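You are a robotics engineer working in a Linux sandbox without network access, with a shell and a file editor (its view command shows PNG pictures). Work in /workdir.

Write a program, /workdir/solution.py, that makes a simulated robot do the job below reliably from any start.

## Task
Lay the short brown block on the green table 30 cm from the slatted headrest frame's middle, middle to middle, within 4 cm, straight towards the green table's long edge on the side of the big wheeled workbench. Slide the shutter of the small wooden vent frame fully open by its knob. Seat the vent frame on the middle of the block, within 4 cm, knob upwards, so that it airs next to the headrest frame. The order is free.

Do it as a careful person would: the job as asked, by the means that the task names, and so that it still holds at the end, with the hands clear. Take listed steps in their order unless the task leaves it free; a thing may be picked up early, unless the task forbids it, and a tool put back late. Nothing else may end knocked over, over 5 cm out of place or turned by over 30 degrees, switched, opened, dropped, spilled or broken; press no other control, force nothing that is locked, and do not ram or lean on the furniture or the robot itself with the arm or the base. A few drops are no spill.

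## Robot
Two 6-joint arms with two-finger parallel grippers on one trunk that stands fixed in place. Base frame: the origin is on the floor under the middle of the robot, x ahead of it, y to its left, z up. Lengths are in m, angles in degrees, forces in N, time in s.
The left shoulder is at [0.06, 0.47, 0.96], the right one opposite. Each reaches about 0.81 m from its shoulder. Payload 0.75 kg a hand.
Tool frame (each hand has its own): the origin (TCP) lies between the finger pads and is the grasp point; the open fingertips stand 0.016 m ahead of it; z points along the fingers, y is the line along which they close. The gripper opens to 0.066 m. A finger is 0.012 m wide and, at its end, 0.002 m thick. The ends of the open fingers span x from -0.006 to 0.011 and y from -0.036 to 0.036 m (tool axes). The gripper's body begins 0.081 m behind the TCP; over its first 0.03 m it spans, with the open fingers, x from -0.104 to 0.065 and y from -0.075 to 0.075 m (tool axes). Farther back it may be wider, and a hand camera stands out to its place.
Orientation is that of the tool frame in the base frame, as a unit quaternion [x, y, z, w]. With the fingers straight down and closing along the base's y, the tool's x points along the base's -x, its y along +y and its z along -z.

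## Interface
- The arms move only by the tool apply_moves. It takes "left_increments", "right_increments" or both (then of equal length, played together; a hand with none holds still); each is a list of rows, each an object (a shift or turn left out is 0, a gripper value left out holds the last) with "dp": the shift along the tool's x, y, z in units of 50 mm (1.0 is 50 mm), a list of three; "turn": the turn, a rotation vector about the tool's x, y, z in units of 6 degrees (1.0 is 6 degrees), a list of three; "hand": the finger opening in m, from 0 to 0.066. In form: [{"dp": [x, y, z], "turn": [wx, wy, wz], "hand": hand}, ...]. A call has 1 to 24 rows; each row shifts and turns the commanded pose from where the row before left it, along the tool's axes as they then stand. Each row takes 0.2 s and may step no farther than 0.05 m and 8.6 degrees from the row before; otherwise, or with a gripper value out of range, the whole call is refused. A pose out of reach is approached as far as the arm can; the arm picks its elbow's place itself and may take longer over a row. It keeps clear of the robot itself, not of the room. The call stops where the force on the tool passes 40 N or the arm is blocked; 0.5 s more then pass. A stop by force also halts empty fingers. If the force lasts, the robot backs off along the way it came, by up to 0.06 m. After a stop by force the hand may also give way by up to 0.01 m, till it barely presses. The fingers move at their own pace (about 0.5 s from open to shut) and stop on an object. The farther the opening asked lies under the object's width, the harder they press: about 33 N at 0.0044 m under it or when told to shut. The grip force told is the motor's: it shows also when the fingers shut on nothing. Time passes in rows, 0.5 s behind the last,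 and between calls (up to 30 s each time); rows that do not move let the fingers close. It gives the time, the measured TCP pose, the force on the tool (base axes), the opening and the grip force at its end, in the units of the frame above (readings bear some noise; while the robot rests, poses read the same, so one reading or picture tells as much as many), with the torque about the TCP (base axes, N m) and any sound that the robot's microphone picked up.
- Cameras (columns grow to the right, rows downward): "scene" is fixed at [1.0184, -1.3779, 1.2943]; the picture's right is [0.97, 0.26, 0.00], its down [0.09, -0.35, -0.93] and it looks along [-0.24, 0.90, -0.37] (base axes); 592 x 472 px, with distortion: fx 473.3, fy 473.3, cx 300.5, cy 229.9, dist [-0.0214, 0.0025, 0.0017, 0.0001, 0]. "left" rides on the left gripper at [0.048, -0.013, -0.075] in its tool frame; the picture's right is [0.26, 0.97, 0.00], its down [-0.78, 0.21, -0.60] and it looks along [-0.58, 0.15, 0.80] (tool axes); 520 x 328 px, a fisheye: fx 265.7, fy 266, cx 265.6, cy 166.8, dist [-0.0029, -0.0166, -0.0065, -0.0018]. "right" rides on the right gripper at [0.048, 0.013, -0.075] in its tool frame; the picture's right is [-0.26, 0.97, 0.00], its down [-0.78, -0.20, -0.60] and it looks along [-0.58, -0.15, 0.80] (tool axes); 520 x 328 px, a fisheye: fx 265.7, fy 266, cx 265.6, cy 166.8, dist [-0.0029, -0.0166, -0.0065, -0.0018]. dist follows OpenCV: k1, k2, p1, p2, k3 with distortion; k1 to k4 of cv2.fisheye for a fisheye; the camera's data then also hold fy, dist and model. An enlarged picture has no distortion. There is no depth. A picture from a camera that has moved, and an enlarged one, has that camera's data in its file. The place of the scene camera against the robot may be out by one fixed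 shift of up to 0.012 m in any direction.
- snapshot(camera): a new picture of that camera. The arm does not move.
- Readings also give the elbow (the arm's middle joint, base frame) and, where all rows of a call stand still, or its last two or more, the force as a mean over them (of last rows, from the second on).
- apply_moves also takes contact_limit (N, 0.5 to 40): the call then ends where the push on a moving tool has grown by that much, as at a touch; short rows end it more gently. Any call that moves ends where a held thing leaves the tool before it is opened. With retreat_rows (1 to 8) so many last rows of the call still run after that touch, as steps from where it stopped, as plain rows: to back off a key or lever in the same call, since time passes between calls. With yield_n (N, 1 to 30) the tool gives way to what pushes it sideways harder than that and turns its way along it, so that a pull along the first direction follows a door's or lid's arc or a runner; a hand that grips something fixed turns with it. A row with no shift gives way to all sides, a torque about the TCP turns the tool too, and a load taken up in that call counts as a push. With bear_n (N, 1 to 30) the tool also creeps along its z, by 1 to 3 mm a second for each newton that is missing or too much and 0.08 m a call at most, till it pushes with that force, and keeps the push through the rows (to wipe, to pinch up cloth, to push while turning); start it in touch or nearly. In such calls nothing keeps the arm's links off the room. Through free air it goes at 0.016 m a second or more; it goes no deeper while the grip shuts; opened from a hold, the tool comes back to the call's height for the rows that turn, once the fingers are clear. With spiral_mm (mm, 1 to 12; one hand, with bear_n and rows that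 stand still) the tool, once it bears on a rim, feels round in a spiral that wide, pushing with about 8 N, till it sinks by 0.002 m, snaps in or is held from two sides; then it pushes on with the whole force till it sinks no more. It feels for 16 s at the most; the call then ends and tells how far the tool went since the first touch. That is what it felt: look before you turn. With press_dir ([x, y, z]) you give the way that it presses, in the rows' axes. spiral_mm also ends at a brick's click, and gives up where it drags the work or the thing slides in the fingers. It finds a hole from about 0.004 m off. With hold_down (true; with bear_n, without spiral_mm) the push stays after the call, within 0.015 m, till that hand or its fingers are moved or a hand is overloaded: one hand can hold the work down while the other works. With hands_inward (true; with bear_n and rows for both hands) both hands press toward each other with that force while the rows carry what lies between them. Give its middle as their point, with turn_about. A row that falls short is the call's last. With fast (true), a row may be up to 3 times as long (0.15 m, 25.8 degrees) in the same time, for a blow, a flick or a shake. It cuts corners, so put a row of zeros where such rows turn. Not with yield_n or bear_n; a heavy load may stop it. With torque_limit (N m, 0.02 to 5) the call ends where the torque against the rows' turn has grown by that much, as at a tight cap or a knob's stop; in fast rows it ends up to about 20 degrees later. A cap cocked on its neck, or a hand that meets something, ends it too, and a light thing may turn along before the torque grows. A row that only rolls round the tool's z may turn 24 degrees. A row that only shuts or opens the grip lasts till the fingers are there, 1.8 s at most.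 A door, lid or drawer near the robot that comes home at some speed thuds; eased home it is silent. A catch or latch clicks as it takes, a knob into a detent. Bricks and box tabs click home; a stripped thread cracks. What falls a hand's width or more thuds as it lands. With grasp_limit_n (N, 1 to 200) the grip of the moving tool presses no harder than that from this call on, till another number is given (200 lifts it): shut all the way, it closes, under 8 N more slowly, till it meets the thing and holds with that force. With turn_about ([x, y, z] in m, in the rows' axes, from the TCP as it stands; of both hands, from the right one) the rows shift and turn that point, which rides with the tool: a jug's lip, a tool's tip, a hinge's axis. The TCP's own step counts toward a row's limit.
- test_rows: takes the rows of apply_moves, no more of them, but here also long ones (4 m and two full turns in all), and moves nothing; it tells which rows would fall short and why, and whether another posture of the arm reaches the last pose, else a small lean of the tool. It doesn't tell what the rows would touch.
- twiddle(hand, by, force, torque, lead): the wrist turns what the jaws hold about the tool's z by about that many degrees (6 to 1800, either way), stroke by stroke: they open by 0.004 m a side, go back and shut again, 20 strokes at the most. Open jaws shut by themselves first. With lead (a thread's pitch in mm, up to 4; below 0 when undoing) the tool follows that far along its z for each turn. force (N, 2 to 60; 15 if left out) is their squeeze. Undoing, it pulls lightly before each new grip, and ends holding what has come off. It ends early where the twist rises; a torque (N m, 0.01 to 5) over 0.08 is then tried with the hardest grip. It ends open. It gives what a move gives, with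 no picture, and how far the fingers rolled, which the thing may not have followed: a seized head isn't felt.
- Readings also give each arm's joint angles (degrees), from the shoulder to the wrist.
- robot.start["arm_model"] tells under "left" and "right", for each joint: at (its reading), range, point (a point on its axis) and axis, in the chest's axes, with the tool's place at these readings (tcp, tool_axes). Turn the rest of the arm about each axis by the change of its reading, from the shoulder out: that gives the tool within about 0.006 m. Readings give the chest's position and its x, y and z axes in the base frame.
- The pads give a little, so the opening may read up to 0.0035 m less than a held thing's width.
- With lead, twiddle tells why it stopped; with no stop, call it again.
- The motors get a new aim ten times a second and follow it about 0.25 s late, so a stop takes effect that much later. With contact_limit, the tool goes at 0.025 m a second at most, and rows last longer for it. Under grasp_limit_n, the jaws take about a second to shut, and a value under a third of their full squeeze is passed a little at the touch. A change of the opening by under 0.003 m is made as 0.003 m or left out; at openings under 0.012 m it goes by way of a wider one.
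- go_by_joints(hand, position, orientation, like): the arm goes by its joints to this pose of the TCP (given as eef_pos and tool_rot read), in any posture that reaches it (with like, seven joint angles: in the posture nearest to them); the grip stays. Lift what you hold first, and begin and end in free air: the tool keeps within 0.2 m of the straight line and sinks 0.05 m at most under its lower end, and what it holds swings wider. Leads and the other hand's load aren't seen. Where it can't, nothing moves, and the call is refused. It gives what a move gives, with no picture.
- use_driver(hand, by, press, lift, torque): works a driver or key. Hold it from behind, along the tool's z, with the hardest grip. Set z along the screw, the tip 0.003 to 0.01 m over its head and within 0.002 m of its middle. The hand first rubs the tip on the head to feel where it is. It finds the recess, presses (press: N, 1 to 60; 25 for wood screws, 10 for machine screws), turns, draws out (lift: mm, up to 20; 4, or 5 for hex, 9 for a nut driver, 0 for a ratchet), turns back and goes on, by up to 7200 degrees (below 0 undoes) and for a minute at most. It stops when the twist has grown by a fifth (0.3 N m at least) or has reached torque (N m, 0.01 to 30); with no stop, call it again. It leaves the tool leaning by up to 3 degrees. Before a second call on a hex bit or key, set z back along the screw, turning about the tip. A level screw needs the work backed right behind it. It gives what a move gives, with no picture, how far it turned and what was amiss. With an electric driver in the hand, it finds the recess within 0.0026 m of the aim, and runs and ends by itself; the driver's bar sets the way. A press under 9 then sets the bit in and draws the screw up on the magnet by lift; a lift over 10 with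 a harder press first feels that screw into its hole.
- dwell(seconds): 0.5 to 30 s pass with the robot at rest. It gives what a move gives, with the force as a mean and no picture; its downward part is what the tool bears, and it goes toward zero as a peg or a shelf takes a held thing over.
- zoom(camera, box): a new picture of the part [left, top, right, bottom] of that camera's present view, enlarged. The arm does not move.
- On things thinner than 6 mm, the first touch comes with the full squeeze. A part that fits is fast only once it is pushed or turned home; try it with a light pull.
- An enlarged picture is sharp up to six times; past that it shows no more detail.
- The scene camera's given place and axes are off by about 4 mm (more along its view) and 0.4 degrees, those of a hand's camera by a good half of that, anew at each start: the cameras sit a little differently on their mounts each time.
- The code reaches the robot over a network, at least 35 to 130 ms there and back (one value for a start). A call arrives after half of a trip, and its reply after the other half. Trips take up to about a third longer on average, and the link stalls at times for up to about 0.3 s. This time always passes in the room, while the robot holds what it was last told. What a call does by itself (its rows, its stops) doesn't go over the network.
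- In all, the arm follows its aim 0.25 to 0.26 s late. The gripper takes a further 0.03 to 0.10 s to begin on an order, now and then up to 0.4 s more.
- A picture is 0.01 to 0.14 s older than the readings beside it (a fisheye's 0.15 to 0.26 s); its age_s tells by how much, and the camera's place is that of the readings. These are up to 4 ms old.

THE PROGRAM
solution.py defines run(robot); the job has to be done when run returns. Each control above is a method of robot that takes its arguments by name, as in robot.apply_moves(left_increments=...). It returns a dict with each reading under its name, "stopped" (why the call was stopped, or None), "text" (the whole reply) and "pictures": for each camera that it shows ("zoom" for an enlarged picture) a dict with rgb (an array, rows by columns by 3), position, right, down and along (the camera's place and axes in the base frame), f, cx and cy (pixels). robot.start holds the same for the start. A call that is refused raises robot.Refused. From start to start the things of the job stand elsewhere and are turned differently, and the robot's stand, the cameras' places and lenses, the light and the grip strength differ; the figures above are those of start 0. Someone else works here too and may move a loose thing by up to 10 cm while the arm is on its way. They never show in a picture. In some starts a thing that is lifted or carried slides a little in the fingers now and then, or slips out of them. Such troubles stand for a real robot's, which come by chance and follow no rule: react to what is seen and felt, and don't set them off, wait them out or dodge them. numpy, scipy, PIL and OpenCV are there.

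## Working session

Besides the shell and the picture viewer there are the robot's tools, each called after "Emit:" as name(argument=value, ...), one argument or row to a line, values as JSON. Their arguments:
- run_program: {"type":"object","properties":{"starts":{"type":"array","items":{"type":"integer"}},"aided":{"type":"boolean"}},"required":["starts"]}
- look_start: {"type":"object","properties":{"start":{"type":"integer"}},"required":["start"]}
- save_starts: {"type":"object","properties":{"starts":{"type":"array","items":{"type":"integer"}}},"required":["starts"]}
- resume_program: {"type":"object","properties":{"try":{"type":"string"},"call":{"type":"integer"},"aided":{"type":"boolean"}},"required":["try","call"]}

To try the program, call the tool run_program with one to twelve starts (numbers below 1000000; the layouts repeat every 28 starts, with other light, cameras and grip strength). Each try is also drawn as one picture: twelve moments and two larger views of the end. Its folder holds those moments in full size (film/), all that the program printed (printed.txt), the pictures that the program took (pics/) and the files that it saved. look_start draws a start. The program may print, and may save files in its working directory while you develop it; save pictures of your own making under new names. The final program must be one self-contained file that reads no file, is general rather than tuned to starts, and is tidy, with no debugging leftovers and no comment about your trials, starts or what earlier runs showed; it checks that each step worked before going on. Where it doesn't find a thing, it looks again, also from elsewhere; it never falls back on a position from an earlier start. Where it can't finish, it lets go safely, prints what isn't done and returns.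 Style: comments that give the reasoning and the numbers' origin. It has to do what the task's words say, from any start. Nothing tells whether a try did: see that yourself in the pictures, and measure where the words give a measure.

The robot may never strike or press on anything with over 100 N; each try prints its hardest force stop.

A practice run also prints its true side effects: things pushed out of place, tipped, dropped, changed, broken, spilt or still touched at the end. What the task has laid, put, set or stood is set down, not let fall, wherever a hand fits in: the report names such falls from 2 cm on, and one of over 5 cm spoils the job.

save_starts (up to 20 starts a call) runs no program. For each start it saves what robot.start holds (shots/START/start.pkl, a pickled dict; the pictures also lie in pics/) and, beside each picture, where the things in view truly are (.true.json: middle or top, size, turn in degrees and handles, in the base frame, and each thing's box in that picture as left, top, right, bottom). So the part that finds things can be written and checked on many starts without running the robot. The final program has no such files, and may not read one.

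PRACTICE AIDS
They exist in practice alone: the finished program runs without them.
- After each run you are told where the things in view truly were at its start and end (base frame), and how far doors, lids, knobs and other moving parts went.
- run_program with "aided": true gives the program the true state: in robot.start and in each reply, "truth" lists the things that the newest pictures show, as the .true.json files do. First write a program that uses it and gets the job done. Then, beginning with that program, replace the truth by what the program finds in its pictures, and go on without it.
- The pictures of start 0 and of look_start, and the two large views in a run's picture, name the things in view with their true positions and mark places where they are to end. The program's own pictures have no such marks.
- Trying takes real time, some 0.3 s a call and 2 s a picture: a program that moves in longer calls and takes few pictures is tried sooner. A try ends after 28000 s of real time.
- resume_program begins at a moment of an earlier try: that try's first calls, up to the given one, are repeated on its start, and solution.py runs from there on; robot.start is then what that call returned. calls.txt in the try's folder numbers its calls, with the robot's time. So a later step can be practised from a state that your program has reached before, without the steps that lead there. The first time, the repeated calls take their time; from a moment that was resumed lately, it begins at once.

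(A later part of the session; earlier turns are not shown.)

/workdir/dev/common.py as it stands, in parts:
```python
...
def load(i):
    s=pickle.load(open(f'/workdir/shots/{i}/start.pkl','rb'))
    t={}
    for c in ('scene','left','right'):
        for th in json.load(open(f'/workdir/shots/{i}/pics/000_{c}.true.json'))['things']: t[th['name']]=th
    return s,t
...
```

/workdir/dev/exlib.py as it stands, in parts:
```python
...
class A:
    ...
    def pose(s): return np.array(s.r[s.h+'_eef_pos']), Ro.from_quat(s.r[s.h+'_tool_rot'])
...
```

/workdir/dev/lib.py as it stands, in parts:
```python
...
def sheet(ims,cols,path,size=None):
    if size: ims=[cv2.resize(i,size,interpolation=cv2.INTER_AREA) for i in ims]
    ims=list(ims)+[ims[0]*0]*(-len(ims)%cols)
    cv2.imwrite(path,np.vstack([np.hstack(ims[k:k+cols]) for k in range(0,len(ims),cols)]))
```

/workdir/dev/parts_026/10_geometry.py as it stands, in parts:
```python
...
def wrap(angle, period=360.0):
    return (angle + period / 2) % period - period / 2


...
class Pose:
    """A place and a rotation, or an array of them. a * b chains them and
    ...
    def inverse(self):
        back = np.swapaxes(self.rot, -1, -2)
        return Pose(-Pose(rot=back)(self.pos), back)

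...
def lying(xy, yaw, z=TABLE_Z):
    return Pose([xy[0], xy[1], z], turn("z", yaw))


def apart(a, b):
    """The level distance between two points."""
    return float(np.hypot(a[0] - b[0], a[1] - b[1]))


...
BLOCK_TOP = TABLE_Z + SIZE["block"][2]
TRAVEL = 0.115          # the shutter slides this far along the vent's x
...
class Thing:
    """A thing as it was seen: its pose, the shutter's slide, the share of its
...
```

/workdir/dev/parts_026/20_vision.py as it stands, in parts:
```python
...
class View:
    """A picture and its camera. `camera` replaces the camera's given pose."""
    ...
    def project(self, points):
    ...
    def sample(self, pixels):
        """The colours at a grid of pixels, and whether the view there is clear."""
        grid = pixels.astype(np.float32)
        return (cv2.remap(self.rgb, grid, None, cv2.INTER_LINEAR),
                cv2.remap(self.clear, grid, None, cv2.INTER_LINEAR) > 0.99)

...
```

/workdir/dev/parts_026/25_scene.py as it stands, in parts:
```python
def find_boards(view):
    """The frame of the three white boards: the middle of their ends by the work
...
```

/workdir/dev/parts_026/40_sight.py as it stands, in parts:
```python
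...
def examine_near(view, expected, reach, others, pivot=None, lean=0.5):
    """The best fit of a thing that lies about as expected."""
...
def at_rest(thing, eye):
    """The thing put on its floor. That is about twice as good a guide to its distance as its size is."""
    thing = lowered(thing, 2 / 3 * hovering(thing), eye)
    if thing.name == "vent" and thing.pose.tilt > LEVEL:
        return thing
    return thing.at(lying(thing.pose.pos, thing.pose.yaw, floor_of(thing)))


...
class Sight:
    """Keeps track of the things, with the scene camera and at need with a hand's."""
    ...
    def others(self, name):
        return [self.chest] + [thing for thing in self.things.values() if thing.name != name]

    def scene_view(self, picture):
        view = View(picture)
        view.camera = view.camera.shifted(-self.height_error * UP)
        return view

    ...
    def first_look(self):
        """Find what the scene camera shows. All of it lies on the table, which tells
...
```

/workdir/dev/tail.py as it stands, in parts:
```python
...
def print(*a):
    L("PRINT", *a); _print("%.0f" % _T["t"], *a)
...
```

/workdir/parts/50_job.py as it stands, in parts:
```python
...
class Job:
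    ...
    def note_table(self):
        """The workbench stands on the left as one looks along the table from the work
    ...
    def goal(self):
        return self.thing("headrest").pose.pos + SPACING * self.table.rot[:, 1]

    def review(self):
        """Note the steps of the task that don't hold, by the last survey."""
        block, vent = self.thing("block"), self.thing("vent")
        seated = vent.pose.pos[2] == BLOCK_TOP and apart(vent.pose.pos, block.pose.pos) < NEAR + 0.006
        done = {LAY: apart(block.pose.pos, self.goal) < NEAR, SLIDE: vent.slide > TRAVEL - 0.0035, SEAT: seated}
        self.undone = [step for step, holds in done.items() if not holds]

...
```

```bash
cd /workdir/dev; cat common.py; ls ../shots | tr '\n' ' '; cat > t18.py <<'E'
from lib import *
def pic(path):
    j=json.load(open(path[:-4]+'.json')); j['rgb']=cv2.imread(path)[:,:,::-1]; return j
run='/workdir/runs/030_start342/pics/'
fs=sorted(f for f in glob.glob(run+'*_zoom.png'))
H=Thing('headrest',lying((0.433,-0.592),0)); B=Thing('block',lying((0.428,-0.28),-164))
print('boards',find_boards(View(pic(run+'009_scene.png'))).yaw if glob.glob(run+'009_scene.png') else None)
for f in fs:
    v=View(pic(f))
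    for T in (H,B):
        if np.linalg.norm(v.project(T.pose.pos)-v.size/2)<45:
            t=examine_near(v,T,0.05,[]); r=at_rest(t,v.camera.pos)
            if t.support>0.7: print(f[-12:],T.name,t.pose.pos,'rest',r.pose.pos,'yaw %.1f sup %.2f shown %.2f'%(t.pose.yaw,t.support,t.shown))
E
python3 t18.py
```

```text
import pickle,json,glob,numpy as np,cv2,sys
def load(i):
    s=pickle.load(open(f'/workdir/shots/{i}/start.pkl','rb'))
    t={}
    for c in ('scene','left','right'):
        for th in json.load(open(f'/workdir/shots/{i}/pics/000_{c}.true.json'))['things']: t[th['name']]=th
    return s,t
def proj(p,X):
    A=np.array([p['right'],p['down'],p['along']]); q=(X-p['position'])@A.T
    m=p.get('model')
    if m=='fisheye':
        r=np.hypot(q[...,0],q[...,1]); th=np.arctan2(r,q[...,2]); k=p['dist']
        td=th*(1+k[0]*th**2+k[1]*th**4+k[2]*th**6+k[3]*th**8)
        x,y=q[...,0]/r*td,q[...,1]/r*td
    else:
        x,y=q[...,0]/q[...,2],q[...,1]/q[...,2]
        if m=='radial':
            k1,k2,p1,p2,k3=p['dist']; r2=x*x+y*y; g=1+k1*r2+k2*r2**2+k3*r2**3
            x,y=x*g+2*p1*x*y+p2*(r2+2*x*x),y*g+p1*(r2+2*y*y)+2*p2*x*y
    return np.stack([p['f']*x+p['cx'],p.get('fy',p['f'])*y+p['cy']],-1)
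0 1 10 1000 1001 1002 1003 1004 1005 1006 1007 1008 1009 1010 1011 1012 1013 1014 1015 1016 1017 1018 1019 11 12 13 14 15 16 17 18 19 2 20 21 22 23 24 25 26 27 3 4 5 6 7 8 9 boards None
005_zoom.png headrest [ 0.441 -0.592  0.711] rest [ 0.418 -0.623  0.7  ] yaw 0.4 sup 0.93 shown 0.99
019_zoom.png headrest [ 0.441 -0.592  0.711] rest [ 0.418 -0.623  0.7  ] yaw 0.5 sup 0.92 shown 0.99
034_zoom.png headrest [ 0.441 -0.592  0.711] rest [ 0.419 -0.622  0.7  ] yaw 1.0 sup 0.88 shown 0.99
068_zoom.png headrest [ 0.441 -0.592  0.711] rest [ 0.418 -0.622  0.7  ] yaw 0.8 sup 0.90 shown 0.99
070_zoom.png block [ 0.438 -0.279  0.709] rest [ 0.419 -0.299  0.7  ] yaw -164.0 sup 1.00 shown 1.00
091_zoom.png block [ 0.436 -0.281  0.709] rest [ 0.419 -0.299  0.7  ] yaw -164.2 sup 1.00 shown 1.00
096_zoom.png block [ 0.437 -0.28   0.709] rest [ 0.419 -0.299  0.7  ] yaw -164.1 sup 1.00 shown 1.00
099_zoom.png block [ 0.436 -0.281  0.709] rest [ 0.419 -0.299  0.7  ] yaw -163.9 sup 0.70 shown 1.00
119_zoom.png headrest [ 0.44  -0.594  0.711] rest [ 0.418 -0.624  0.7  ] yaw 0.4 sup 0.80 shown 0.99
120_zoom.png block [ 0.416 -0.301  0.702] rest [ 0.413 -0.305  0.7  ] yaw -165.0 sup 0.70 shown 0.90
159_zoom.png headrest [ 0.441 -0.592  0.711] rest [ 0.418 -0.623  0.7  ] yaw 0.5 sup 0.92 shown 0.99
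197_zoom.png headrest [ 0.44  -0.593  0.711] rest [ 0.418 -0.623  0.7  ] yaw 0.9 sup 0.82 shown 0.99
198_zoom.png block [ 0.417 -0.301  0.702] rest [ 0.413 -0.305  0.7  ] yaw -164.9 sup 0.71 shown 0.92
232_zoom.png headrest [ 0.441 -0.593  0.711] rest [ 0.418 -0.623  0.7  ] yaw 0.5 sup 0.91 shown 0.99
234_zoom.png block [ 0.433 -0.284  0.708] rest [ 0.417 -0.3    0.7  ] yaw -164.3 sup 0.71 shown 1.00
270_zoom.png headrest [ 0.44  -0.594  0.711] rest [ 0.417 -0.624  0.7  ] yaw 0.4 sup 0.82 shown 0.99
303_zoom.png headrest [ 0.441 -0.592  0.711] rest [ 0.418 -0.622  0.7  ] yaw 1.1 sup 0.89 shown 0.99
326_zoom.png headrest [ 0.441 -0.592  0.711] rest [ 0.418 -0.623  0.7  ] yaw 0.5 sup 0.93 shown 0.99
343_zoom.png block [ 0.435 -0.281  0.709] rest [ 0.416 -0.3    0.7  ] yaw -163.9 sup 0.74 shown 1.00
360_zoom.png headrest [ 0.44  -0.595  0.711] rest [ 0.417 -0.624  0.7  ] yaw 0.3 sup 0.80 shown 0.99
361_zoom.png block [ 0.427 -0.289  0.706] rest [ 0.414 -0.302  0.7  ] yaw -164.2 sup 0.72 shown 0.92
362_zoom.png block [ 0.427 -0.288  0.706] rest [ 0.414 -0.302  0.7  ] yaw -164.2 sup 0.70 shown 0.92
```

```bash
cd /workdir/dev; ls ../runs/030_start342/pics/*.png | xargs -n1 basename | grep -v -e left -e right | tr '\n' ' '; cat > t19.py <<'E'
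from lib import *
def pic(path):
    j=json.load(open(path[:-4]+'.json')); j['rgb']=cv2.imread(path)[:,:,::-1]; return j
run='/workdir/runs/030_start342/pics/'
class R:
    def __init__(s): s.q=[]; s.start={'pictures':{'scene':pic(run+'000_scene.png')}}
    def snapshot(s,camera): return {'pictures':{'scene':pic(s.q.pop(0))}}
    def zoom(s,camera,box): return {'pictures':{'zoom':pic(s.q.pop(0))}}
class A:
    offset=np.zeros(3)
    def go_to_rest(s): pass
fs=sorted(f for f in glob.glob(run+'*.png') if ('zoom' in f or 'scene' in f) and '000_' not in f)
r=R(); r.q=fs[:7]; S=Sight(r,[A(),A()]); S.first_look(); print('h',S.height_error,S.boards.yaw)
job=Job.__new__(Job); job.sight=S; job.note_table(); print(job.table.yaw)
def show(tag):
    job.review(); b,v=S.things['block'],S.things['vent']
    print(tag,'goal',job.goal[:2],'block',b.pose.pos[:2],'off %.1f'%(1e3*apart(job.goal,b.pose.pos)),'vent',v.pose.pos,'off %.1f'%(1e3*apart(v.pose.pos,b.pose.pos)),job.undone)
def survey(n):
    r.q=[f for f in fs if int(f.split('/')[-1][:3])>=n]; S.survey(); show(n)
survey(19); survey(34); S.things['vent'].slide=TRAVEL; survey(68)
b=S.things['block']
for n in (119,197,270,360):
    S.things['block']=b; S.things['vent']=Thing('vent',lying(b.pose.pos,b.pose.yaw,BLOCK_TOP),TRAVEL); survey(n)
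    e=examine_near(S.scene_view(pic([f for f in fs if int(f.split('/')[-1][:3])>=n][2])),b,0.12,S.others('block')); print('    block fit',e.pose.pos,e.support,e.shown)
E
python3 t19.py
```

```text
000_scene.png 004_scene.png 005_zoom.png 006_scene.png 007_zoom.png 008_scene.png 009_zoom.png 010_scene.png 019_zoom.png 020_zoom.png 021_zoom.png 034_zoom.png 035_zoom.png 037_zoom.png 068_zoom.png 069_zoom.png 070_zoom.png 091_zoom.png 096_zoom.png 099_zoom.png 104_zoom.png 107_zoom.png 119_zoom.png 120_zoom.png 121_zoom.png 159_zoom.png 160_zoom.png 161_zoom.png 179_zoom.png 182_zoom.png 185_zoom.png 197_zoom.png 198_zoom.png 199_zoom.png 232_zoom.png 233_zoom.png 234_zoom.png 252_zoom.png 256_zoom.png 259_zoom.png 270_zoom.png 271_zoom.png 272_zoom.png 303_zoom.png 304_zoom.png 305_zoom.png 326_zoom.png 327_zoom.png 328_zoom.png 343_zoom.png 347_zoom.png 350_zoom.png 360_zoom.png 361_zoom.png 362_zoom.png h 0.006635611999582847 0.0
0.1470834691119478
19 goal [ 0.431 -0.304] block [ 0.516 -0.249] off 101.1 vent [ 0.39  -0.004  0.7  ] off 275.6 ['lay the block', 'open the shutter', 'seat the vent']
34 goal [ 0.431 -0.304] block [ 0.433 -0.284] off 19.7 vent [ 0.39  -0.004  0.7  ] off 283.5 ['open the shutter', 'seat the vent']
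68 goal [ 0.431 -0.304] block [ 0.433 -0.284] off 20.1 vent [ 0.392 -0.019  0.7  ] off 267.8 ['seat the vent']
119 goal [ 0.431 -0.305] block [ 0.433 -0.284] off 21.5 vent [ 0.433 -0.286  0.725] off 2.1 ['open the shutter']
    block fit [ 0.432 -0.285  0.7  ] 1.0 0.38028169014084506
197 goal [ 0.431 -0.305] block [ 0.433 -0.284] off 20.8 vent [ 0.434 -0.285  0.725] off 0.9 ['open the shutter']
    block fit [ 0.432 -0.285  0.7  ] 1.0 0.3873239436619718
270 goal [ 0.431 -0.305] block [ 0.433 -0.284] off 21.6 vent [ 0.429 -0.285  0.725] off 4.0 ['open the shutter']
    block fit [ 0.432 -0.284  0.701] 1.0 0.3732394366197183
360 goal [ 0.43  -0.306] block [ 0.433 -0.284] off 21.8 vent [ 0.432 -0.289  0.725] off 5.1 ['open the shutter']
    block fit [ 0.431 -0.284  0.701] 1.0 0.4014084507042254
```

Emit:
save_starts(
  starts=[1020,1021,1022,1023,1024,1025,1026,1027,1028,1029,1030,1031,1032,1033,1034,1035,1036,1037,1038,1039],
)

```text
shots/1020: start.pkl, pics/000_scene.true.json, pics/000_right.true.json, pics/000_left.true.json
shots/1021: start.pkl, pics/000_scene.true.json, pics/000_right.true.json, pics/000_left.true.json
shots/1022: start.pkl, pics/000_scene.true.json, pics/000_right.true.json, pics/000_left.true.json
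shots/1023: start.pkl, pics/000_scene.true.json, pics/000_right.true.json, pics/000_left.true.json
shots/1024: start.pkl, pics/000_scene.true.json, pics/000_right.true.json, pics/000_left.true.json
shots/1025: start.pkl, pics/000_scene.true.json, pics/000_right.true.json, pics/000_left.true.json
shots/1026: start.pkl, pics/000_scene.true.json, pics/000_right.true.json, pics/000_left.true.json
shots/1027: start.pkl, pics/000_scene.true.json, pics/000_right.true.json, pics/000_left.true.json
shots/1028: start.pkl, pics/000_scene.true.json, pics/000_right.true.json, pics/000_left.true.json
shots/1029: start.pkl, pics/000_scene.true.json, pics/000_right.true.json, pics/000_left.true.json
shots/1030: start.pkl, pics/000_scene.true.json, pics/000_right.true.json, pics/000_left.true.json
shots/1031: start.pkl, pics/000_scene.true.json, pics/000_right.true.json, pics/000_left.true.json
shots/1032: start.pkl, pics/000_scene.true.json, pics/000_right.true.json, pics/000_left.true.json
shots/1033: start.pkl, pics/000_scene.true.json, pics/000_right.true.json, pics/000_left.true.json
shots/1034: start.pkl, pics/000_scene.true.json, pics/000_right.true.json, pics/000_left.true.json
shots/1035: start.pkl, pics/000_scene.true.json, pics/000_right.true.json, pics/000_left.true.json
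shots/1036: start.pkl, pics/000_scene.true.json, pics/000_right.true.json, pics/000_left.true.json
shots/1037: start.pkl, pics/000_scene.true.json, pics/000_right.true.json, pics/000_left.true.json
shots/1038: start.pkl, pics/000_scene.true.json, pics/000_right.true.json, pics/000_left.true.json
shots/1039: start.pkl, pics/000_scene.true.json, pics/000_right.true.json, pics/000_left.true.json
```

Emit:
save_starts(
  starts=[1040,1041,1042,1043,1044,1045,1046,1047,1048,1049,1050,1051,1052,1053,1054,1055,1056,1057,1058,1059],
)

```text
shots/1040: start.pkl, pics/000_scene.true.json, pics/000_right.true.json, pics/000_left.true.json
shots/1041: start.pkl, pics/000_scene.true.json, pics/000_right.true.json, pics/000_left.true.json
shots/1042: start.pkl, pics/000_scene.true.json, pics/000_right.true.json, pics/000_left.true.json
shots/1043: start.pkl, pics/000_scene.true.json, pics/000_right.true.json, pics/000_left.true.json
shots/1044: start.pkl, pics/000_scene.true.json, pics/000_right.true.json, pics/000_left.true.json
shots/1045: start.pkl, pics/000_scene.true.json, pics/000_right.true.json, pics/000_left.true.json
shots/1046: start.pkl, pics/000_scene.true.json, pics/000_right.true.json, pics/000_left.true.json
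shots/1047: start.pkl, pics/000_scene.true.json, pics/000_right.true.json, pics/000_left.true.json
shots/1048: start.pkl, pics/000_scene.true.json, pics/000_right.true.json, pics/000_left.true.json
shots/1049: start.pkl, pics/000_scene.true.json, pics/000_right.true.json, pics/000_left.true.json
shots/1050: start.pkl, pics/000_scene.true.json, pics/000_right.true.json, pics/000_left.true.json
shots/1051: start.pkl, pics/000_scene.true.json, pics/000_right.true.json, pics/000_left.true.json
shots/1052: start.pkl, pics/000_scene.true.json, pics/000_right.true.json, pics/000_left.true.json
shots/1053: start.pkl, pics/000_scene.true.json, pics/000_right.true.json, pics/000_left.true.json
shots/1054: start.pkl, pics/000_scene.true.json, pics/000_right.true.json, pics/000_left.true.json
shots/1055: start.pkl, pics/000_scene.true.json, pics/000_right.true.json, pics/000_left.true.json
shots/1056: start.pkl, pics/000_scene.true.json, pics/000_right.true.json, pics/000_left.true.json
shots/1057: start.pkl, pics/000_scene.true.json, pics/000_right.true.json, pics/000_left.true.json
shots/1058: start.pkl, pics/000_scene.true.json, pics/000_right.true.json, pics/000_left.true.json
shots/1059: start.pkl, pics/000_scene.true.json, pics/000_right.true.json, pics/000_left.true.json
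```

Emit:
save_starts(
  starts=[1060,1061,1062,1063,1064,1065,1066,1067,1068,1069,1070,1071,1072,1073,1074,1075,1076,1077,1078,1079],
)

```text
shots/1060: start.pkl, pics/000_scene.true.json, pics/000_right.true.json, pics/000_left.true.json
shots/1061: start.pkl, pics/000_scene.true.json, pics/000_right.true.json, pics/000_left.true.json
shots/1062: start.pkl, pics/000_scene.true.json, pics/000_right.true.json, pics/000_left.true.json
shots/1063: start.pkl, pics/000_scene.true.json, pics/000_right.true.json, pics/000_left.true.json
shots/1064: start.pkl, pics/000_scene.true.json, pics/000_right.true.json, pics/000_left.true.json
shots/1065: start.pkl, pics/000_scene.true.json, pics/000_right.true.json, pics/000_left.true.json
shots/1066: start.pkl, pics/000_scene.true.json, pics/000_right.true.json, pics/000_left.true.json
shots/1067: start.pkl, pics/000_scene.true.json, pics/000_right.true.json, pics/000_left.true.json
shots/1068: start.pkl, pics/000_scene.true.json, pics/000_right.true.json, pics/000_left.true.json
shots/1069: start.pkl, pics/000_scene.true.json, pics/000_right.true.json, pics/000_left.true.json
shots/1070: start.pkl, pics/000_scene.true.json, pics/000_right.true.json, pics/000_left.true.json
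shots/1071: start.pkl, pics/000_scene.true.json, pics/000_right.true.json, pics/000_left.true.json
shots/1072: start.pkl, pics/000_scene.true.json, pics/000_right.true.json, pics/000_left.true.json
shots/1073: start.pkl, pics/000_scene.true.json, pics/000_right.true.json, pics/000_left.true.json
shots/1074: start.pkl, pics/000_scene.true.json, pics/000_right.true.json, pics/000_left.true.json
shots/1075: start.pkl, pics/000_scene.true.json, pics/000_right.true.json, pics/000_left.true.json
shots/1076: start.pkl, pics/000_scene.true.json, pics/000_right.true.json, pics/000_left.true.json
shots/1077: start.pkl, pics/000_scene.true.json, pics/000_right.true.json, pics/000_left.true.json
shots/1078: start.pkl, pics/000_scene.true.json, pics/000_right.true.json, pics/000_left.true.json
shots/1079: start.pkl, pics/000_scene.true.json, pics/000_right.true.json, pics/000_left.true.json
```

Emit:
save_starts(
  starts=[1080,1081,1082,1083,1084,1085,1086,1087,1088,1089,1090,1091,1092,1093,1094,1095,1096,1097,1098,1099],
)

```text
shots/1080: start.pkl, pics/000_scene.true.json, pics/000_right.true.json, pics/000_left.true.json
shots/1081: start.pkl, pics/000_scene.true.json, pics/000_right.true.json, pics/000_left.true.json
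shots/1082: start.pkl, pics/000_scene.true.json, pics/000_right.true.json, pics/000_left.true.json
shots/1083: start.pkl, pics/000_scene.true.json, pics/000_right.true.json, pics/000_left.true.json
shots/1084: start.pkl, pics/000_scene.true.json, pics/000_right.true.json, pics/000_left.true.json
shots/1085: start.pkl, pics/000_scene.true.json, pics/000_right.true.json, pics/000_left.true.json
shots/1086: start.pkl, pics/000_scene.true.json, pics/000_right.true.json, pics/000_left.true.json
shots/1087: start.pkl, pics/000_scene.true.json, pics/000_right.true.json, pics/000_left.true.json
shots/1088: start.pkl, pics/000_scene.true.json, pics/000_right.true.json, pics/000_left.true.json
shots/1089: start.pkl, pics/000_scene.true.json, pics/000_right.true.json, pics/000_left.true.json
shots/1090: start.pkl, pics/000_scene.true.json, pics/000_right.true.json, pics/000_left.true.json
shots/1091: start.pkl, pics/000_scene.true.json, pics/000_right.true.json, pics/000_left.true.json
shots/1092: start.pkl, pics/000_scene.true.json, pics/000_right.true.json, pics/000_left.true.json
shots/1093: start.pkl, pics/000_scene.true.json, pics/000_right.true.json, pics/000_left.true.json
shots/1094: start.pkl, pics/000_scene.true.json, pics/000_right.true.json, pics/000_left.true.json
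shots/1095: start.pkl, pics/000_scene.true.json, pics/000_right.true.json, pics/000_left.true.json
shots/1096: start.pkl, pics/000_scene.true.json, pics/000_right.true.json, pics/000_left.true.json
shots/1097: start.pkl, pics/000_scene.true.json, pics/000_right.true.json, pics/000_left.true.json
shots/1098: start.pkl, pics/000_scene.true.json, pics/000_right.true.json, pics/000_left.true.json
shots/1099: start.pkl, pics/000_scene.true.json, pics/000_right.true.json, pics/000_left.true.json
```

Emit:
save_starts(
  starts=[1100,1101,1102,1103,1104,1105,1106,1107,1108,1109,1110,1111,1112,1113,1114,1115,1116,1117,1118,1119],
)

```text
shots/1100: start.pkl, pics/000_scene.true.json, pics/000_right.true.json, pics/000_left.true.json
shots/1101: start.pkl, pics/000_scene.true.json, pics/000_right.true.json, pics/000_left.true.json
shots/1102: start.pkl, pics/000_scene.true.json, pics/000_right.true.json, pics/000_left.true.json
shots/1103: start.pkl, pics/000_scene.true.json, pics/000_right.true.json, pics/000_left.true.json
shots/1104: start.pkl, pics/000_scene.true.json, pics/000_right.true.json, pics/000_left.true.json
shots/1105: start.pkl, pics/000_scene.true.json, pics/000_right.true.json, pics/000_left.true.json
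shots/1106: start.pkl, pics/000_scene.true.json, pics/000_right.true.json, pics/000_left.true.json
shots/1107: start.pkl, pics/000_scene.true.json, pics/000_right.true.json, pics/000_left.true.json
shots/1108: start.pkl, pics/000_scene.true.json, pics/000_right.true.json, pics/000_left.true.json
shots/1109: start.pkl, pics/000_scene.true.json, pics/000_right.true.json, pics/000_left.true.json
shots/1110: start.pkl, pics/000_scene.true.json, pics/000_right.true.json, pics/000_left.true.json
shots/1111: start.pkl, pics/000_scene.true.json, pics/000_right.true.json, pics/000_left.true.json
shots/1112: start.pkl, pics/000_scene.true.json, pics/000_right.true.json, pics/000_left.true.json
shots/1113: start.pkl, pics/000_scene.true.json, pics/000_right.true.json, pics/000_left.true.json
shots/1114: start.pkl, pics/000_scene.true.json, pics/000_right.true.json, pics/000_left.true.json
shots/1115: start.pkl, pics/000_scene.true.json, pics/000_right.true.json, pics/000_left.true.json
shots/1116: start.pkl, pics/000_scene.true.json, pics/000_right.true.json, pics/000_left.true.json
shots/1117: start.pkl, pics/000_scene.true.json, pics/000_right.true.json, pics/000_left.true.json
shots/1118: start.pkl, pics/000_scene.true.json, pics/000_right.true.json, pics/000_left.true.json
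shots/1119: start.pkl, pics/000_scene.true.json, pics/000_right.true.json, pics/000_left.true.json
```

```bash
cd /workdir/dev; cat > bset.py <<'E'
import os
os.environ['OMP_NUM_THREADS']='1'; os.environ['OPENBLAS_NUM_THREADS']='1'
from lib import *
cv2.setNumThreads(1)
import multiprocessing as mp
def pic(path):
    j=json.load(open(path[:-4]+'.json')); j['rgb']=cv2.imread(path)[:,:,::-1]; return j
def truth(n):
    l=n%28
    yaw={2:90,15:90,19:-45}.get(l,0)
    top={2:(0.775,0.424),15:(0.625,0.374),19:(0.495,-0.742),10:(0.924,-0.275),17:(0.874,-0.175),21:(0.924,-0.225),23:(0.924,-0.225)}.get(l,(0.874,-0.225))
    return lying(top,yaw)
CASES=[(int(d.split('/')[-1]),d+'/pics/000_scene.png') for d in glob.glob('/workdir/shots/*')]
for d in glob.glob('/workdir/runs/02[68]_*')+glob.glob('/workdir/runs/030_*'):
    CASES.append((int(d.split('start')[-1]),sorted(glob.glob(d+'/pics/0*_scene.png'))[1]))
CASES.sort()
E
cat > t20.py <<'E'
from bset import *
def one(c):
    n,f=c; v=View(pic(f)); b=find_boards(v); T=truth(n)
    if b is None: return n,None,None,v.camera.pos
    return n,wrap(b.yaw-T.yaw),T.inverse()(b.pos)[:2],v.camera.pos
with mp.Pool(2) as P: res=P.map(one,CASES)
for r in sorted(res,key=lambda r:(r[0]%28,r[0])):
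    if r[1] is None or abs(r[1])>2.6: print(r[0]%28,*r)
e=np.array([r[1] for r in res if r[1] is not None]); print(len(res),np.percentile(e,[1,10,50,90,99]))
for l in range(28): print(l,np.median([r[2] for r in res if r[0]%28==l and r[1] is not None],0), np.median([r[1] for r in res if r[0]%28==l and r[1] is not None]))
E
time python3 t20.py
```

```text
2 1010 4.0 [-0.352  0.181] [1.611 0.898 1.257]
3 311 3.0 [-0.168 -0.063] [1.517 0.675 1.052]
6 1014 3.0 [-0.184 -0.143] [1.7   0.477 1.05 ]
7 343 -11.0 [-0.288  0.241] [ 1.498 -1.058  1.071]
7 1099 3.0 [-0.216  0.217] [ 0.726 -1.337  1.144]
12 1104 -3.5 [-0.152  0.161] [ 1.436 -1.133  1.171]
18 1026 6.0 [-0.344  0.145] [ 1.394 -1.085  1.216]
19 19 3.4999999999999716 [-0.132 -0.112] [1.267 0.633 1.117]
20 328 -7.5 [-0.224  0.249] [ 1.33  -1.028  1.19 ]
26 26 3.0 [-0.12  -0.103] [1.018 0.919 1.116]
26 334 3.0 [-0.144 -0.079] [ 1.86  -0.59   1.027]
184 [-4.18   0.     1.     2.     3.585]
0 [-0.136  0.017] 1.0
1 [-0.136  0.137] 1.0
2 [-0.136  0.189] 1.5
3 [-0.16  -0.031] 1.5
4 [-0.128  0.137] 0.0
5 [-0.144  0.129] 1.0
6 [-0.152 -0.103] 1.5
7 [-0.208  0.201] 1.5
8 [-0.132 -0.079] 0.75
9 [-0.152 -0.079] 0.25
10 [-0.138  0.091] 1.0
11 [-0.132  0.101] 0.75
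12 [-0.14   0.129] 1.0
13 [-0.148 -0.043] 0.0
14 [-0.156  0.081] 1.75
15 [-0.138  0.111] 1.5
16 [-0.136 -0.075] 0.25
17 [-0.108  0.055] 1.0
18 [-0.16   0.165] 1.5
19 [-0.129 -0.09 ] 0.5
20 [-0.144  0.201] 0.0
21 [-0.122  0.177] 1.0
22 [-0.136 -0.031] 1.0
23 [-0.162  0.113] 0.5
24 [-0.192  0.057] 0.5
25 [-0.136 -0.103] 1.5
26 [-0.128 -0.055] 0.0
27 [-0.144 -0.095] 1.0
real	0m36.048s
user	1m7.125s
sys	0m2.167s
```

```bash
cd /workdir/dev; sed -n 120,262p ../parts/20_vision.py; cat > t21.py <<'E'
from bset import *
Y={0:.017,1:.137,2:.189,3:-.031,4:.137,5:.129,6:-.103,7:.201,8:-.079,9:-.079,10:.091,11:.101,12:.129,13:-.043,14:.081,15:.111,16:-.075,17:.055,18:.165,19:-.09,20:.201,21:.177,22:-.031,23:.113,24:.057,25:-.103,26:-.055,27:-.095}
out=[]
for n,f in CASES:
    v=View(pic(f)); B=truth(n)*Pose([-0.13,Y[n%28],0])
    pts=B([[(x,y,0.028) for x in np.arange(0,0.9,0.01)] for y in (-0.163,0,0.163)])
    vis=v.sample(v.project(pts))[1]
    out.append((vis.sum()*0.01,n,vis.sum(1),vis[:,0],f))
out.sort(key=lambda o:o[0])
for o in out[:12]: print(o[:4])
sheet([cv2.putText(cv2.imread(o[4]),str(o[1]),(5,25),0,0.8,(255,0,255),2) for o in out[:12]],4,'few.png',(480,383))
E
python3 t21.py
```

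```text
        for axis in range(3):
            a, b = (axis + 1) % 3, (axis + 2) % 3
            for sign_a, sign_b in ((-1, -1), (-1, 1), (1, -1), (1, 1)):
                corner, outward = np.zeros(3), np.zeros(3)
                corner[a], corner[b] = (low, high)[sign_a > 0][a], (low, high)[sign_b > 0][b]
                outward[a], outward[b] = sign_a, sign_b
                facing = (eye - corner) * outward > 0
                if facing[a] == facing[b]:
                    continue
                count = max(int((high[axis] - low[axis]) / spacing), 1)
                points = np.tile(corner - rounding * outward, (count, 1))
                points[:, axis] = np.linspace(low[axis], high[axis], count + 2)[1:-1]
                tangent = np.tile(np.eye(3)[axis], (count, 1))
                normal = unit(np.cross(tangent, points - eye))
                normal *= np.sign(normal @ outward)[:, None]
                parts.append((points + rounding * normal, normal, tangent, np.full(count, number)))
    points, normal, tangent, number = (np.concatenate(column) for column in zip(*parts))
    inner = first_hit(boxes, eye, points - 0.002 * normal - eye)
    outside = material_of(boxes, first_hit(boxes, eye, points + 0.002 * normal - eye))
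    inside = material_of(boxes, inner)
    keep = (inner == number) & (inside != outside) & ~((inside == WHITE) & (outside == WOOD))
    rides = (number == SHUTTER_BOX) & (thing.name == "vent")
    return [column[keep] for column in (points, normal, tangent, inside, outside, rides)]


def profiles(view, points, normal, tangent, reach):
    """The colours across edges, `reach` pixels either way. Returns the edges'
    pixels, their normals in the picture, the colours and the clear places."""
    pixel = view.project(points)
    course = unit(view.project(points + 1e-4 * tangent) - pixel + 1e-9)
    across = np.stack([-course[:, 1], course[:, 0]], -1)
    across *= np.sign(((view.project(points + 1e-4 * normal) - pixel) * across).sum(-1))[:, None]
    line = pixel[:, None] + np.arange(-reach, reach + 1)[:, None] * across[:, None]
    strips = [view.sample(line + k * course[:, None]) for k in (-1.5, 0, 1.5)]
    return pixel, across, np.mean([s[0] for s in strips], 0), np.all([s[1] for s in strips], 0)


def peak(values):
    """The place of each row's greatest value, between the samples, from the row's middle."""
    rows, best = np.arange(len(values)), values[:, 1:-1].argmax(1) + 1
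    before, at, after = (values[rows, best + k] for k in (-1, 0, 1))
    fine = np.clip(0.5 * (before - after) / np.minimum(before - 2 * at + after, -1e-9), -0.5, 0.5)
    return best + fine - values.shape[1] // 2, best


def find_edges(view, points, normal, tangent, inside, outside, reach):
    """Seek each outline point's edge along its normal. Returns the pixels, the
    normals, the edges' offsets, their strength (0 to 1) and which are in view."""
    pixel, across, rgb, clear = profiles(view, points, normal, tangent, reach + 4)
    change = CHROMA[outside] - CHROMA[inside]
    level = (chroma(rgb) * change[:, None]).sum(-1) / (change ** 2).sum(-1)[:, None]
    n = 2 * reach + 1
    window = [slice(k, k + n) for k in range(9)]
    step = (sum(level[:, w] for w in window[6:]) - sum(level[:, w] for w in window[:3])) / 3
    free = np.all([clear[:, w] for w in window], 0)
    strength = np.clip(step / 0.6, 0, 1) * free
    # Chroma tells which edge is meant; the sharper change of colour tells where it is.
    sharp = np.linalg.norm(rgb[:, window[5]] - rgb[:, window[3]], axis=-1) / 60
    slope = np.clip(level[:, window[5]] - level[:, window[3]], 0, None) / 0.4
    nearness = np.exp(-0.5 * (np.arange(-reach, reach + 1) / reach) ** 2)
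    offset, best = peak(strength * (0.5 + np.tanh(sharp) + np.tanh(slope)) * nearness)
    return pixel, across, offset, strength[np.arange(len(best)), best], free[:, reach]


def solve_offsets(pixels_at, pixel, across, offset, weight, prior, spread, tolerance):
    """The change of parameters that moves the points onto their edges: robust
    least squares, with each parameter held to `prior` by its `spread`."""
    steps = np.diag(spread * 1e-3)
    jacobian = np.stack([((pixels_at(s) - pixel) * across).sum(-1) * 1e3 for s in steps], -1)
    jacobian[np.abs(jacobian).max(1) > 1e5] = 0     # points that leave the lens's field
    change = np.zeros(len(spread))
    for scale in tolerance * np.array([4, 2, 1, 1, 1]):
        w = weight / (1 + ((offset - jacobian @ change) / scale) ** 2) ** 2
        # Neighbouring points err alike: together they count like points 3 px uncertain.
        w = w / max(3.0, tolerance) ** 2
        change = np.linalg.solve(jacobian.T @ (w[:, None] * jacobian) + np.eye(len(spread)),
                                 jacobian.T @ (w * offset) + prior / spread)
    return change * spread


def fit(view, start, pivot, lean, rise, others=()):
    """Fit a thing's outline to the picture's edges, beginning at `start`.
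    It may shift and turn freely on its plane, seem to lean about `pivot` by
    some `lean` degrees, and lie higher or lower by some `rise`."""
    spread = np.array([0.03, 0.03, rise, lean, lean, 10.0, 0.02])

    def placed(p):
        level = Pose(start.pose.pos + p[:3], turn("z", p[5]) @ start.pose.rot)
        rot = turn_by([p[3], p[4], 0])
        return Thing(start.name, Pose(pivot - rot @ pivot, rot) * level,
                     float(np.clip(start.slide + p[6], -0.005, TRAVEL + 0.005)))

    params, thing = np.zeros(7), placed(np.zeros(7))
    scale = view.focal[0] / np.linalg.norm(start.pose.pos - view.camera.pos)
    for reach in (0.014, 0.008, 0.004, 0.003, 0.002):
        points, normal, tangent, inside, outside, rides = outline(thing, view.camera.pos)
        rot, span = thing.pose.rot, int(np.clip(reach * scale, 3, 40))
        pixel, across, offset, strength, shown = find_edges(
            view, thing.pose(points), normal @ rot.T, tangent @ rot.T, inside, outside, span)
        shown &= ~covered(others, view.camera.pos, thing.pose(points))
        weight = shown * np.where(strength > 0.4, strength, 0) * np.where(inside == WHITE, 0.4, 1)
        params = params + solve_offsets(
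            lambda d: view.project(placed(params + d).pose(points + np.outer(rides, [d[6], 0, 0]))),
            pixel, across, offset, weight, -params, spread, max(span / 5, 1.0))
        thing = placed(params)
    borne = shown & (strength > 0.4) & (np.abs(offset) < max(1.5, 0.0012 * scale))
    thing.support, thing.shown = borne.sum() / max(shown.sum(), 1), shown.mean()
    return thing


def finger_outline(gap):
    """Points on the fingertips' outline in the tool frame, with outward normals
    and directions: each tip's end and the two long edges that meet it."""
    near, far = np.array([0.0089, 0.0003, 0.0164]), np.array([-0.0008, 0.0, 0.0155])
    inner, outer = np.array([-0.355, 0.096, -1.0]), np.array([0.185, 0.484, -1.0])
    share = np.linspace(0.15, 0.85, 8)[:, None]
    points = np.vstack([near + share * (far - near), far + 0.035 * share * inner,
                        near + 0.035 * share * outer]) + [0, gap / 2, 0]
    normal = np.repeat([[0.0, -1, 0], [0, -1, 0], [1, 0, 0]], len(share), 0)
    tangent = unit(np.repeat([far - near, inner, outer], len(share), 0))
    return [np.vstack([column, column * [1, -1, 1]]) for column in (points, normal, tangent)]


def fit_mount(picture, tool, gap):
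    """The pose of a hand's camera in its tool frame. The given one is out by some
    2.5 mm, too much for a grasp with 3 mm to spare, so it is fitted to the fingers."""
    view, (points, normal, tangent) = View(picture), finger_outline(gap)
    given, spread = tool.inverse() * view.camera, np.array([0.0025] * 3 + [0.25] * 3)

    def mounted(p):
        view.camera = Pose(given.pos + p[:3], turn_by(p[3:]) @ given.rot)
        return view

    params = np.zeros(6)
    for reach in (24, 16, 10, 6, 4, 3, 3):
        pixel, across, rgb, _ = profiles(mounted(params), points, normal, tangent, reach + 2)
        level = np.log(rgb.max(-1) + 30)
        step = (level[:, 3:-1] - level[:, 1:-3]) * (rgb.max(-1)[:, :-4] < 80)
        offset, best = peak(step)
        weight = 9.0 * (step[np.arange(len(best)), best] > 0.15)    # these edges are good to 1 px
        params = params + solve_offsets(lambda d: mounted(params + d).project(points), pixel,
                                        across, offset, weight, -params, spread, max(reach / 4, 0.7))
    return mounted(params).camera
(np.float64(0.63), 328, array([28, 21, 14]), array([ True,  True,  True]))
(np.float64(0.66), 343, array([31, 22, 13]), array([ True,  True,  True]))
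(np.float64(0.6900000000000001), 1104, array([31, 23, 15]), array([ True,  True,  True]))
(np.float64(0.7000000000000001), 1026, array([31, 23, 16]), array([ True,  True,  True]))
(np.float64(0.81), 1082, array([37, 27, 17]), array([ True,  True,  True]))
(np.float64(0.8200000000000001), 1071, array([29, 27, 26]), array([ True,  True,  True]))
(np.float64(0.93), 1010, array([37, 31, 25]), array([ True,  True,  True]))
(np.float64(1.02), 1043, array([31, 34, 37]), array([ True,  True,  True]))
(np.float64(1.05), 7, array([32, 35, 38]), array([ True,  True,  True]))
(np.float64(1.08), 1099, array([32, 36, 40]), array([ True,  True,  True]))
(np.float64(1.11), 1015, array([33, 37, 41]), array([ True,  True,  True]))
(np.float64(1.23), 1089, array([ 0, 58, 65]), array([False,  True,  True]))
```

View /workdir/dev/few.png

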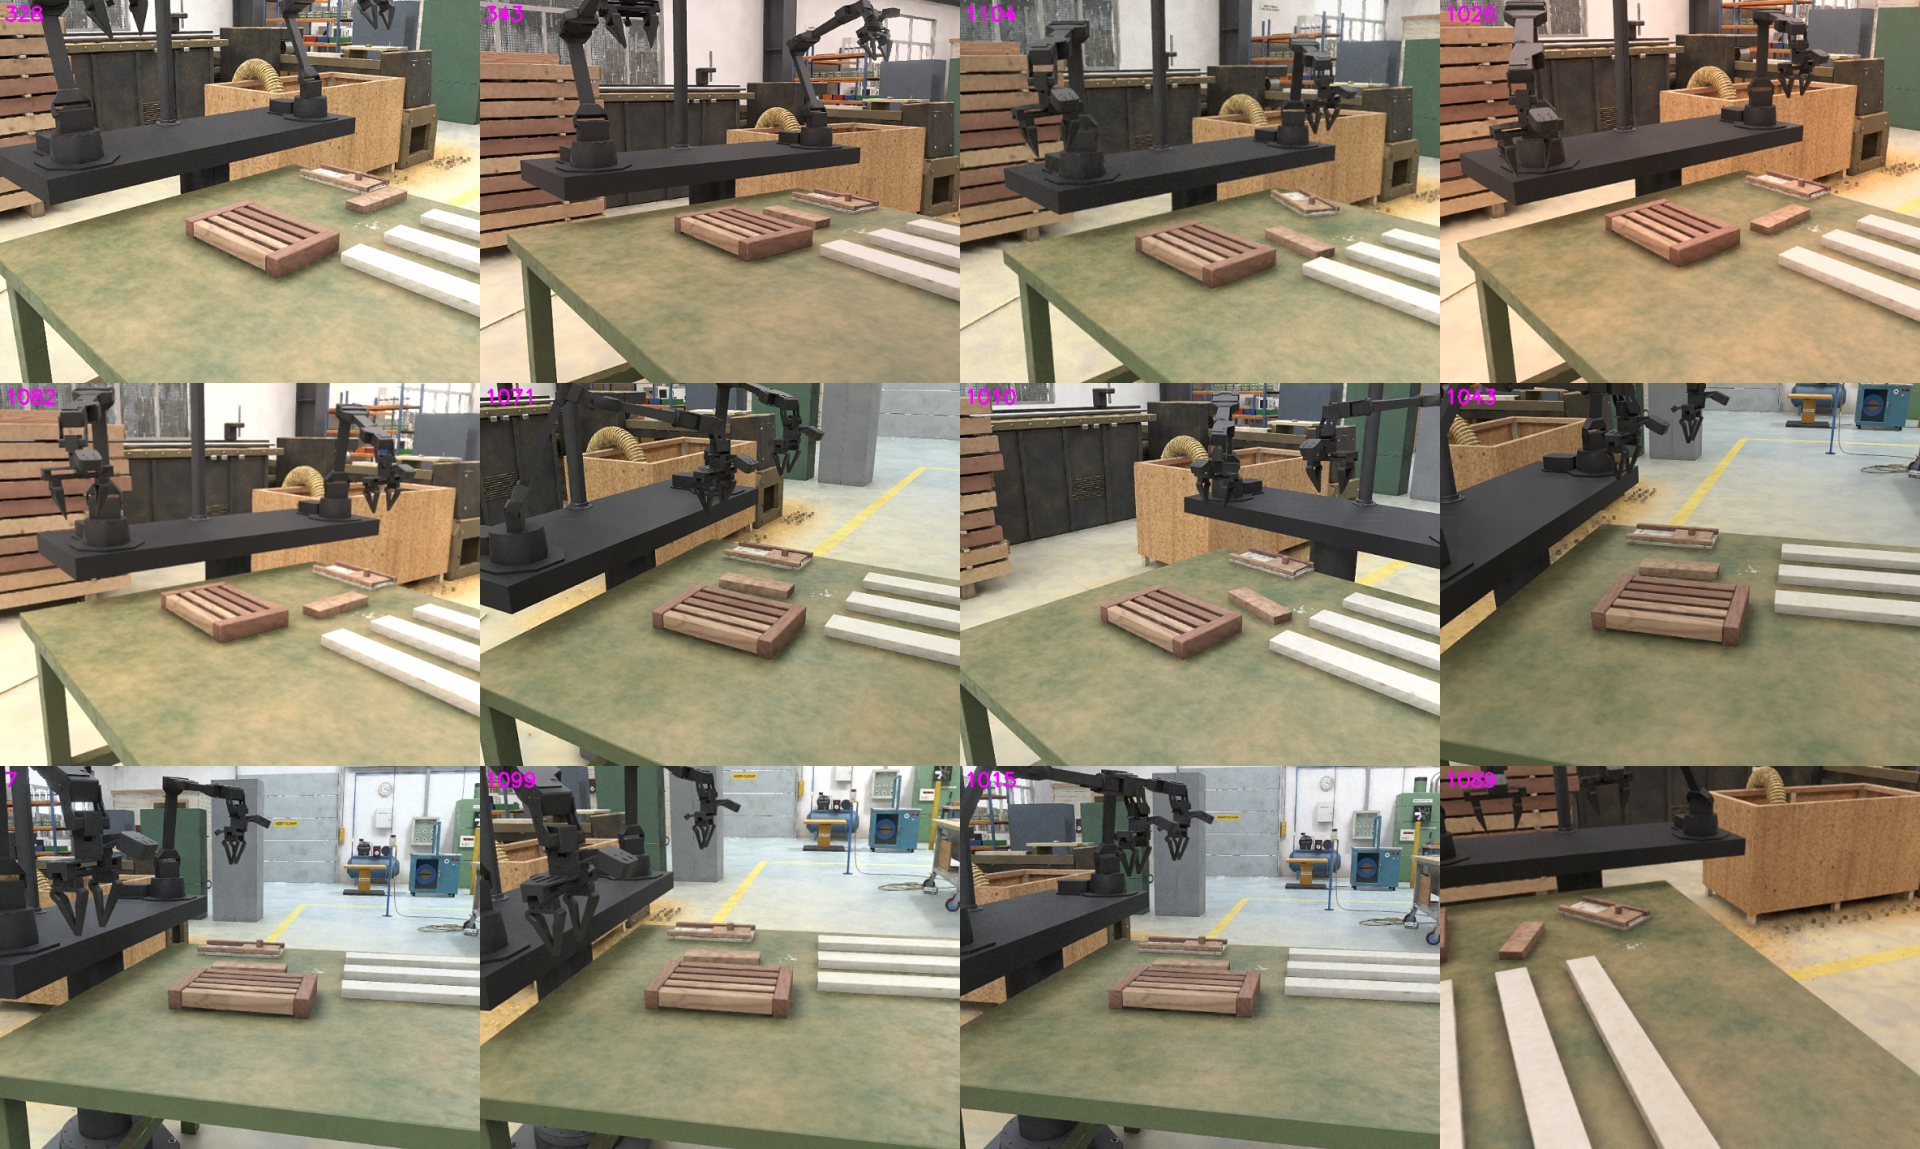

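```bash
cd /workdir/dev; cat > t22.py <<'E'
# each board alone: where it lies, and its size
from bset import *
import lib
Y={0:.017,1:.137,2:.189,3:-.031,4:.137,5:.129,6:-.103,7:.201,8:-.079,9:-.079,10:.091,11:.101,12:.129,13:-.043,14:.081,15:.111,16:-.075,17:.055,18:.165,19:-.09,20:.201,21:.177,22:-.031,23:.113,24:.057,25:-.103,26:-.055,27:-.095}
ims=[]
for n,f in CASES:
    v=View(pic(f)); T=truth(n); B=T*Pose([-0.13,Y[n%28],0])
    e=B.inverse()(v.camera.pos)
    if abs(e[1])<0.35 and e[0]>0.6 and len(ims)<12:
        pts=B([[(x,y,0.028) for x in np.arange(-0.1,1.0,0.002)] for y in np.arange(-0.3,0.3,0.002)])
        im=np.ascontiguousarray(np.clip(v.sample(v.project(pts))[0],0,255).astype(np.uint8)[:,:,::-1])
        for y in (-0.163,0,0.163): cv2.rectangle(im,(50,int((y-.0375+.3)/.002)),(500,int((y+.0375+.3)/.002)),(0,0,255),1)
        ims.append(cv2.putText(im,str(n),(5,25),0,0.8,(255,0,255),2))
sheet(ims,3,'top.png')
E
python3 t22.py
```

```text
(no output)
```

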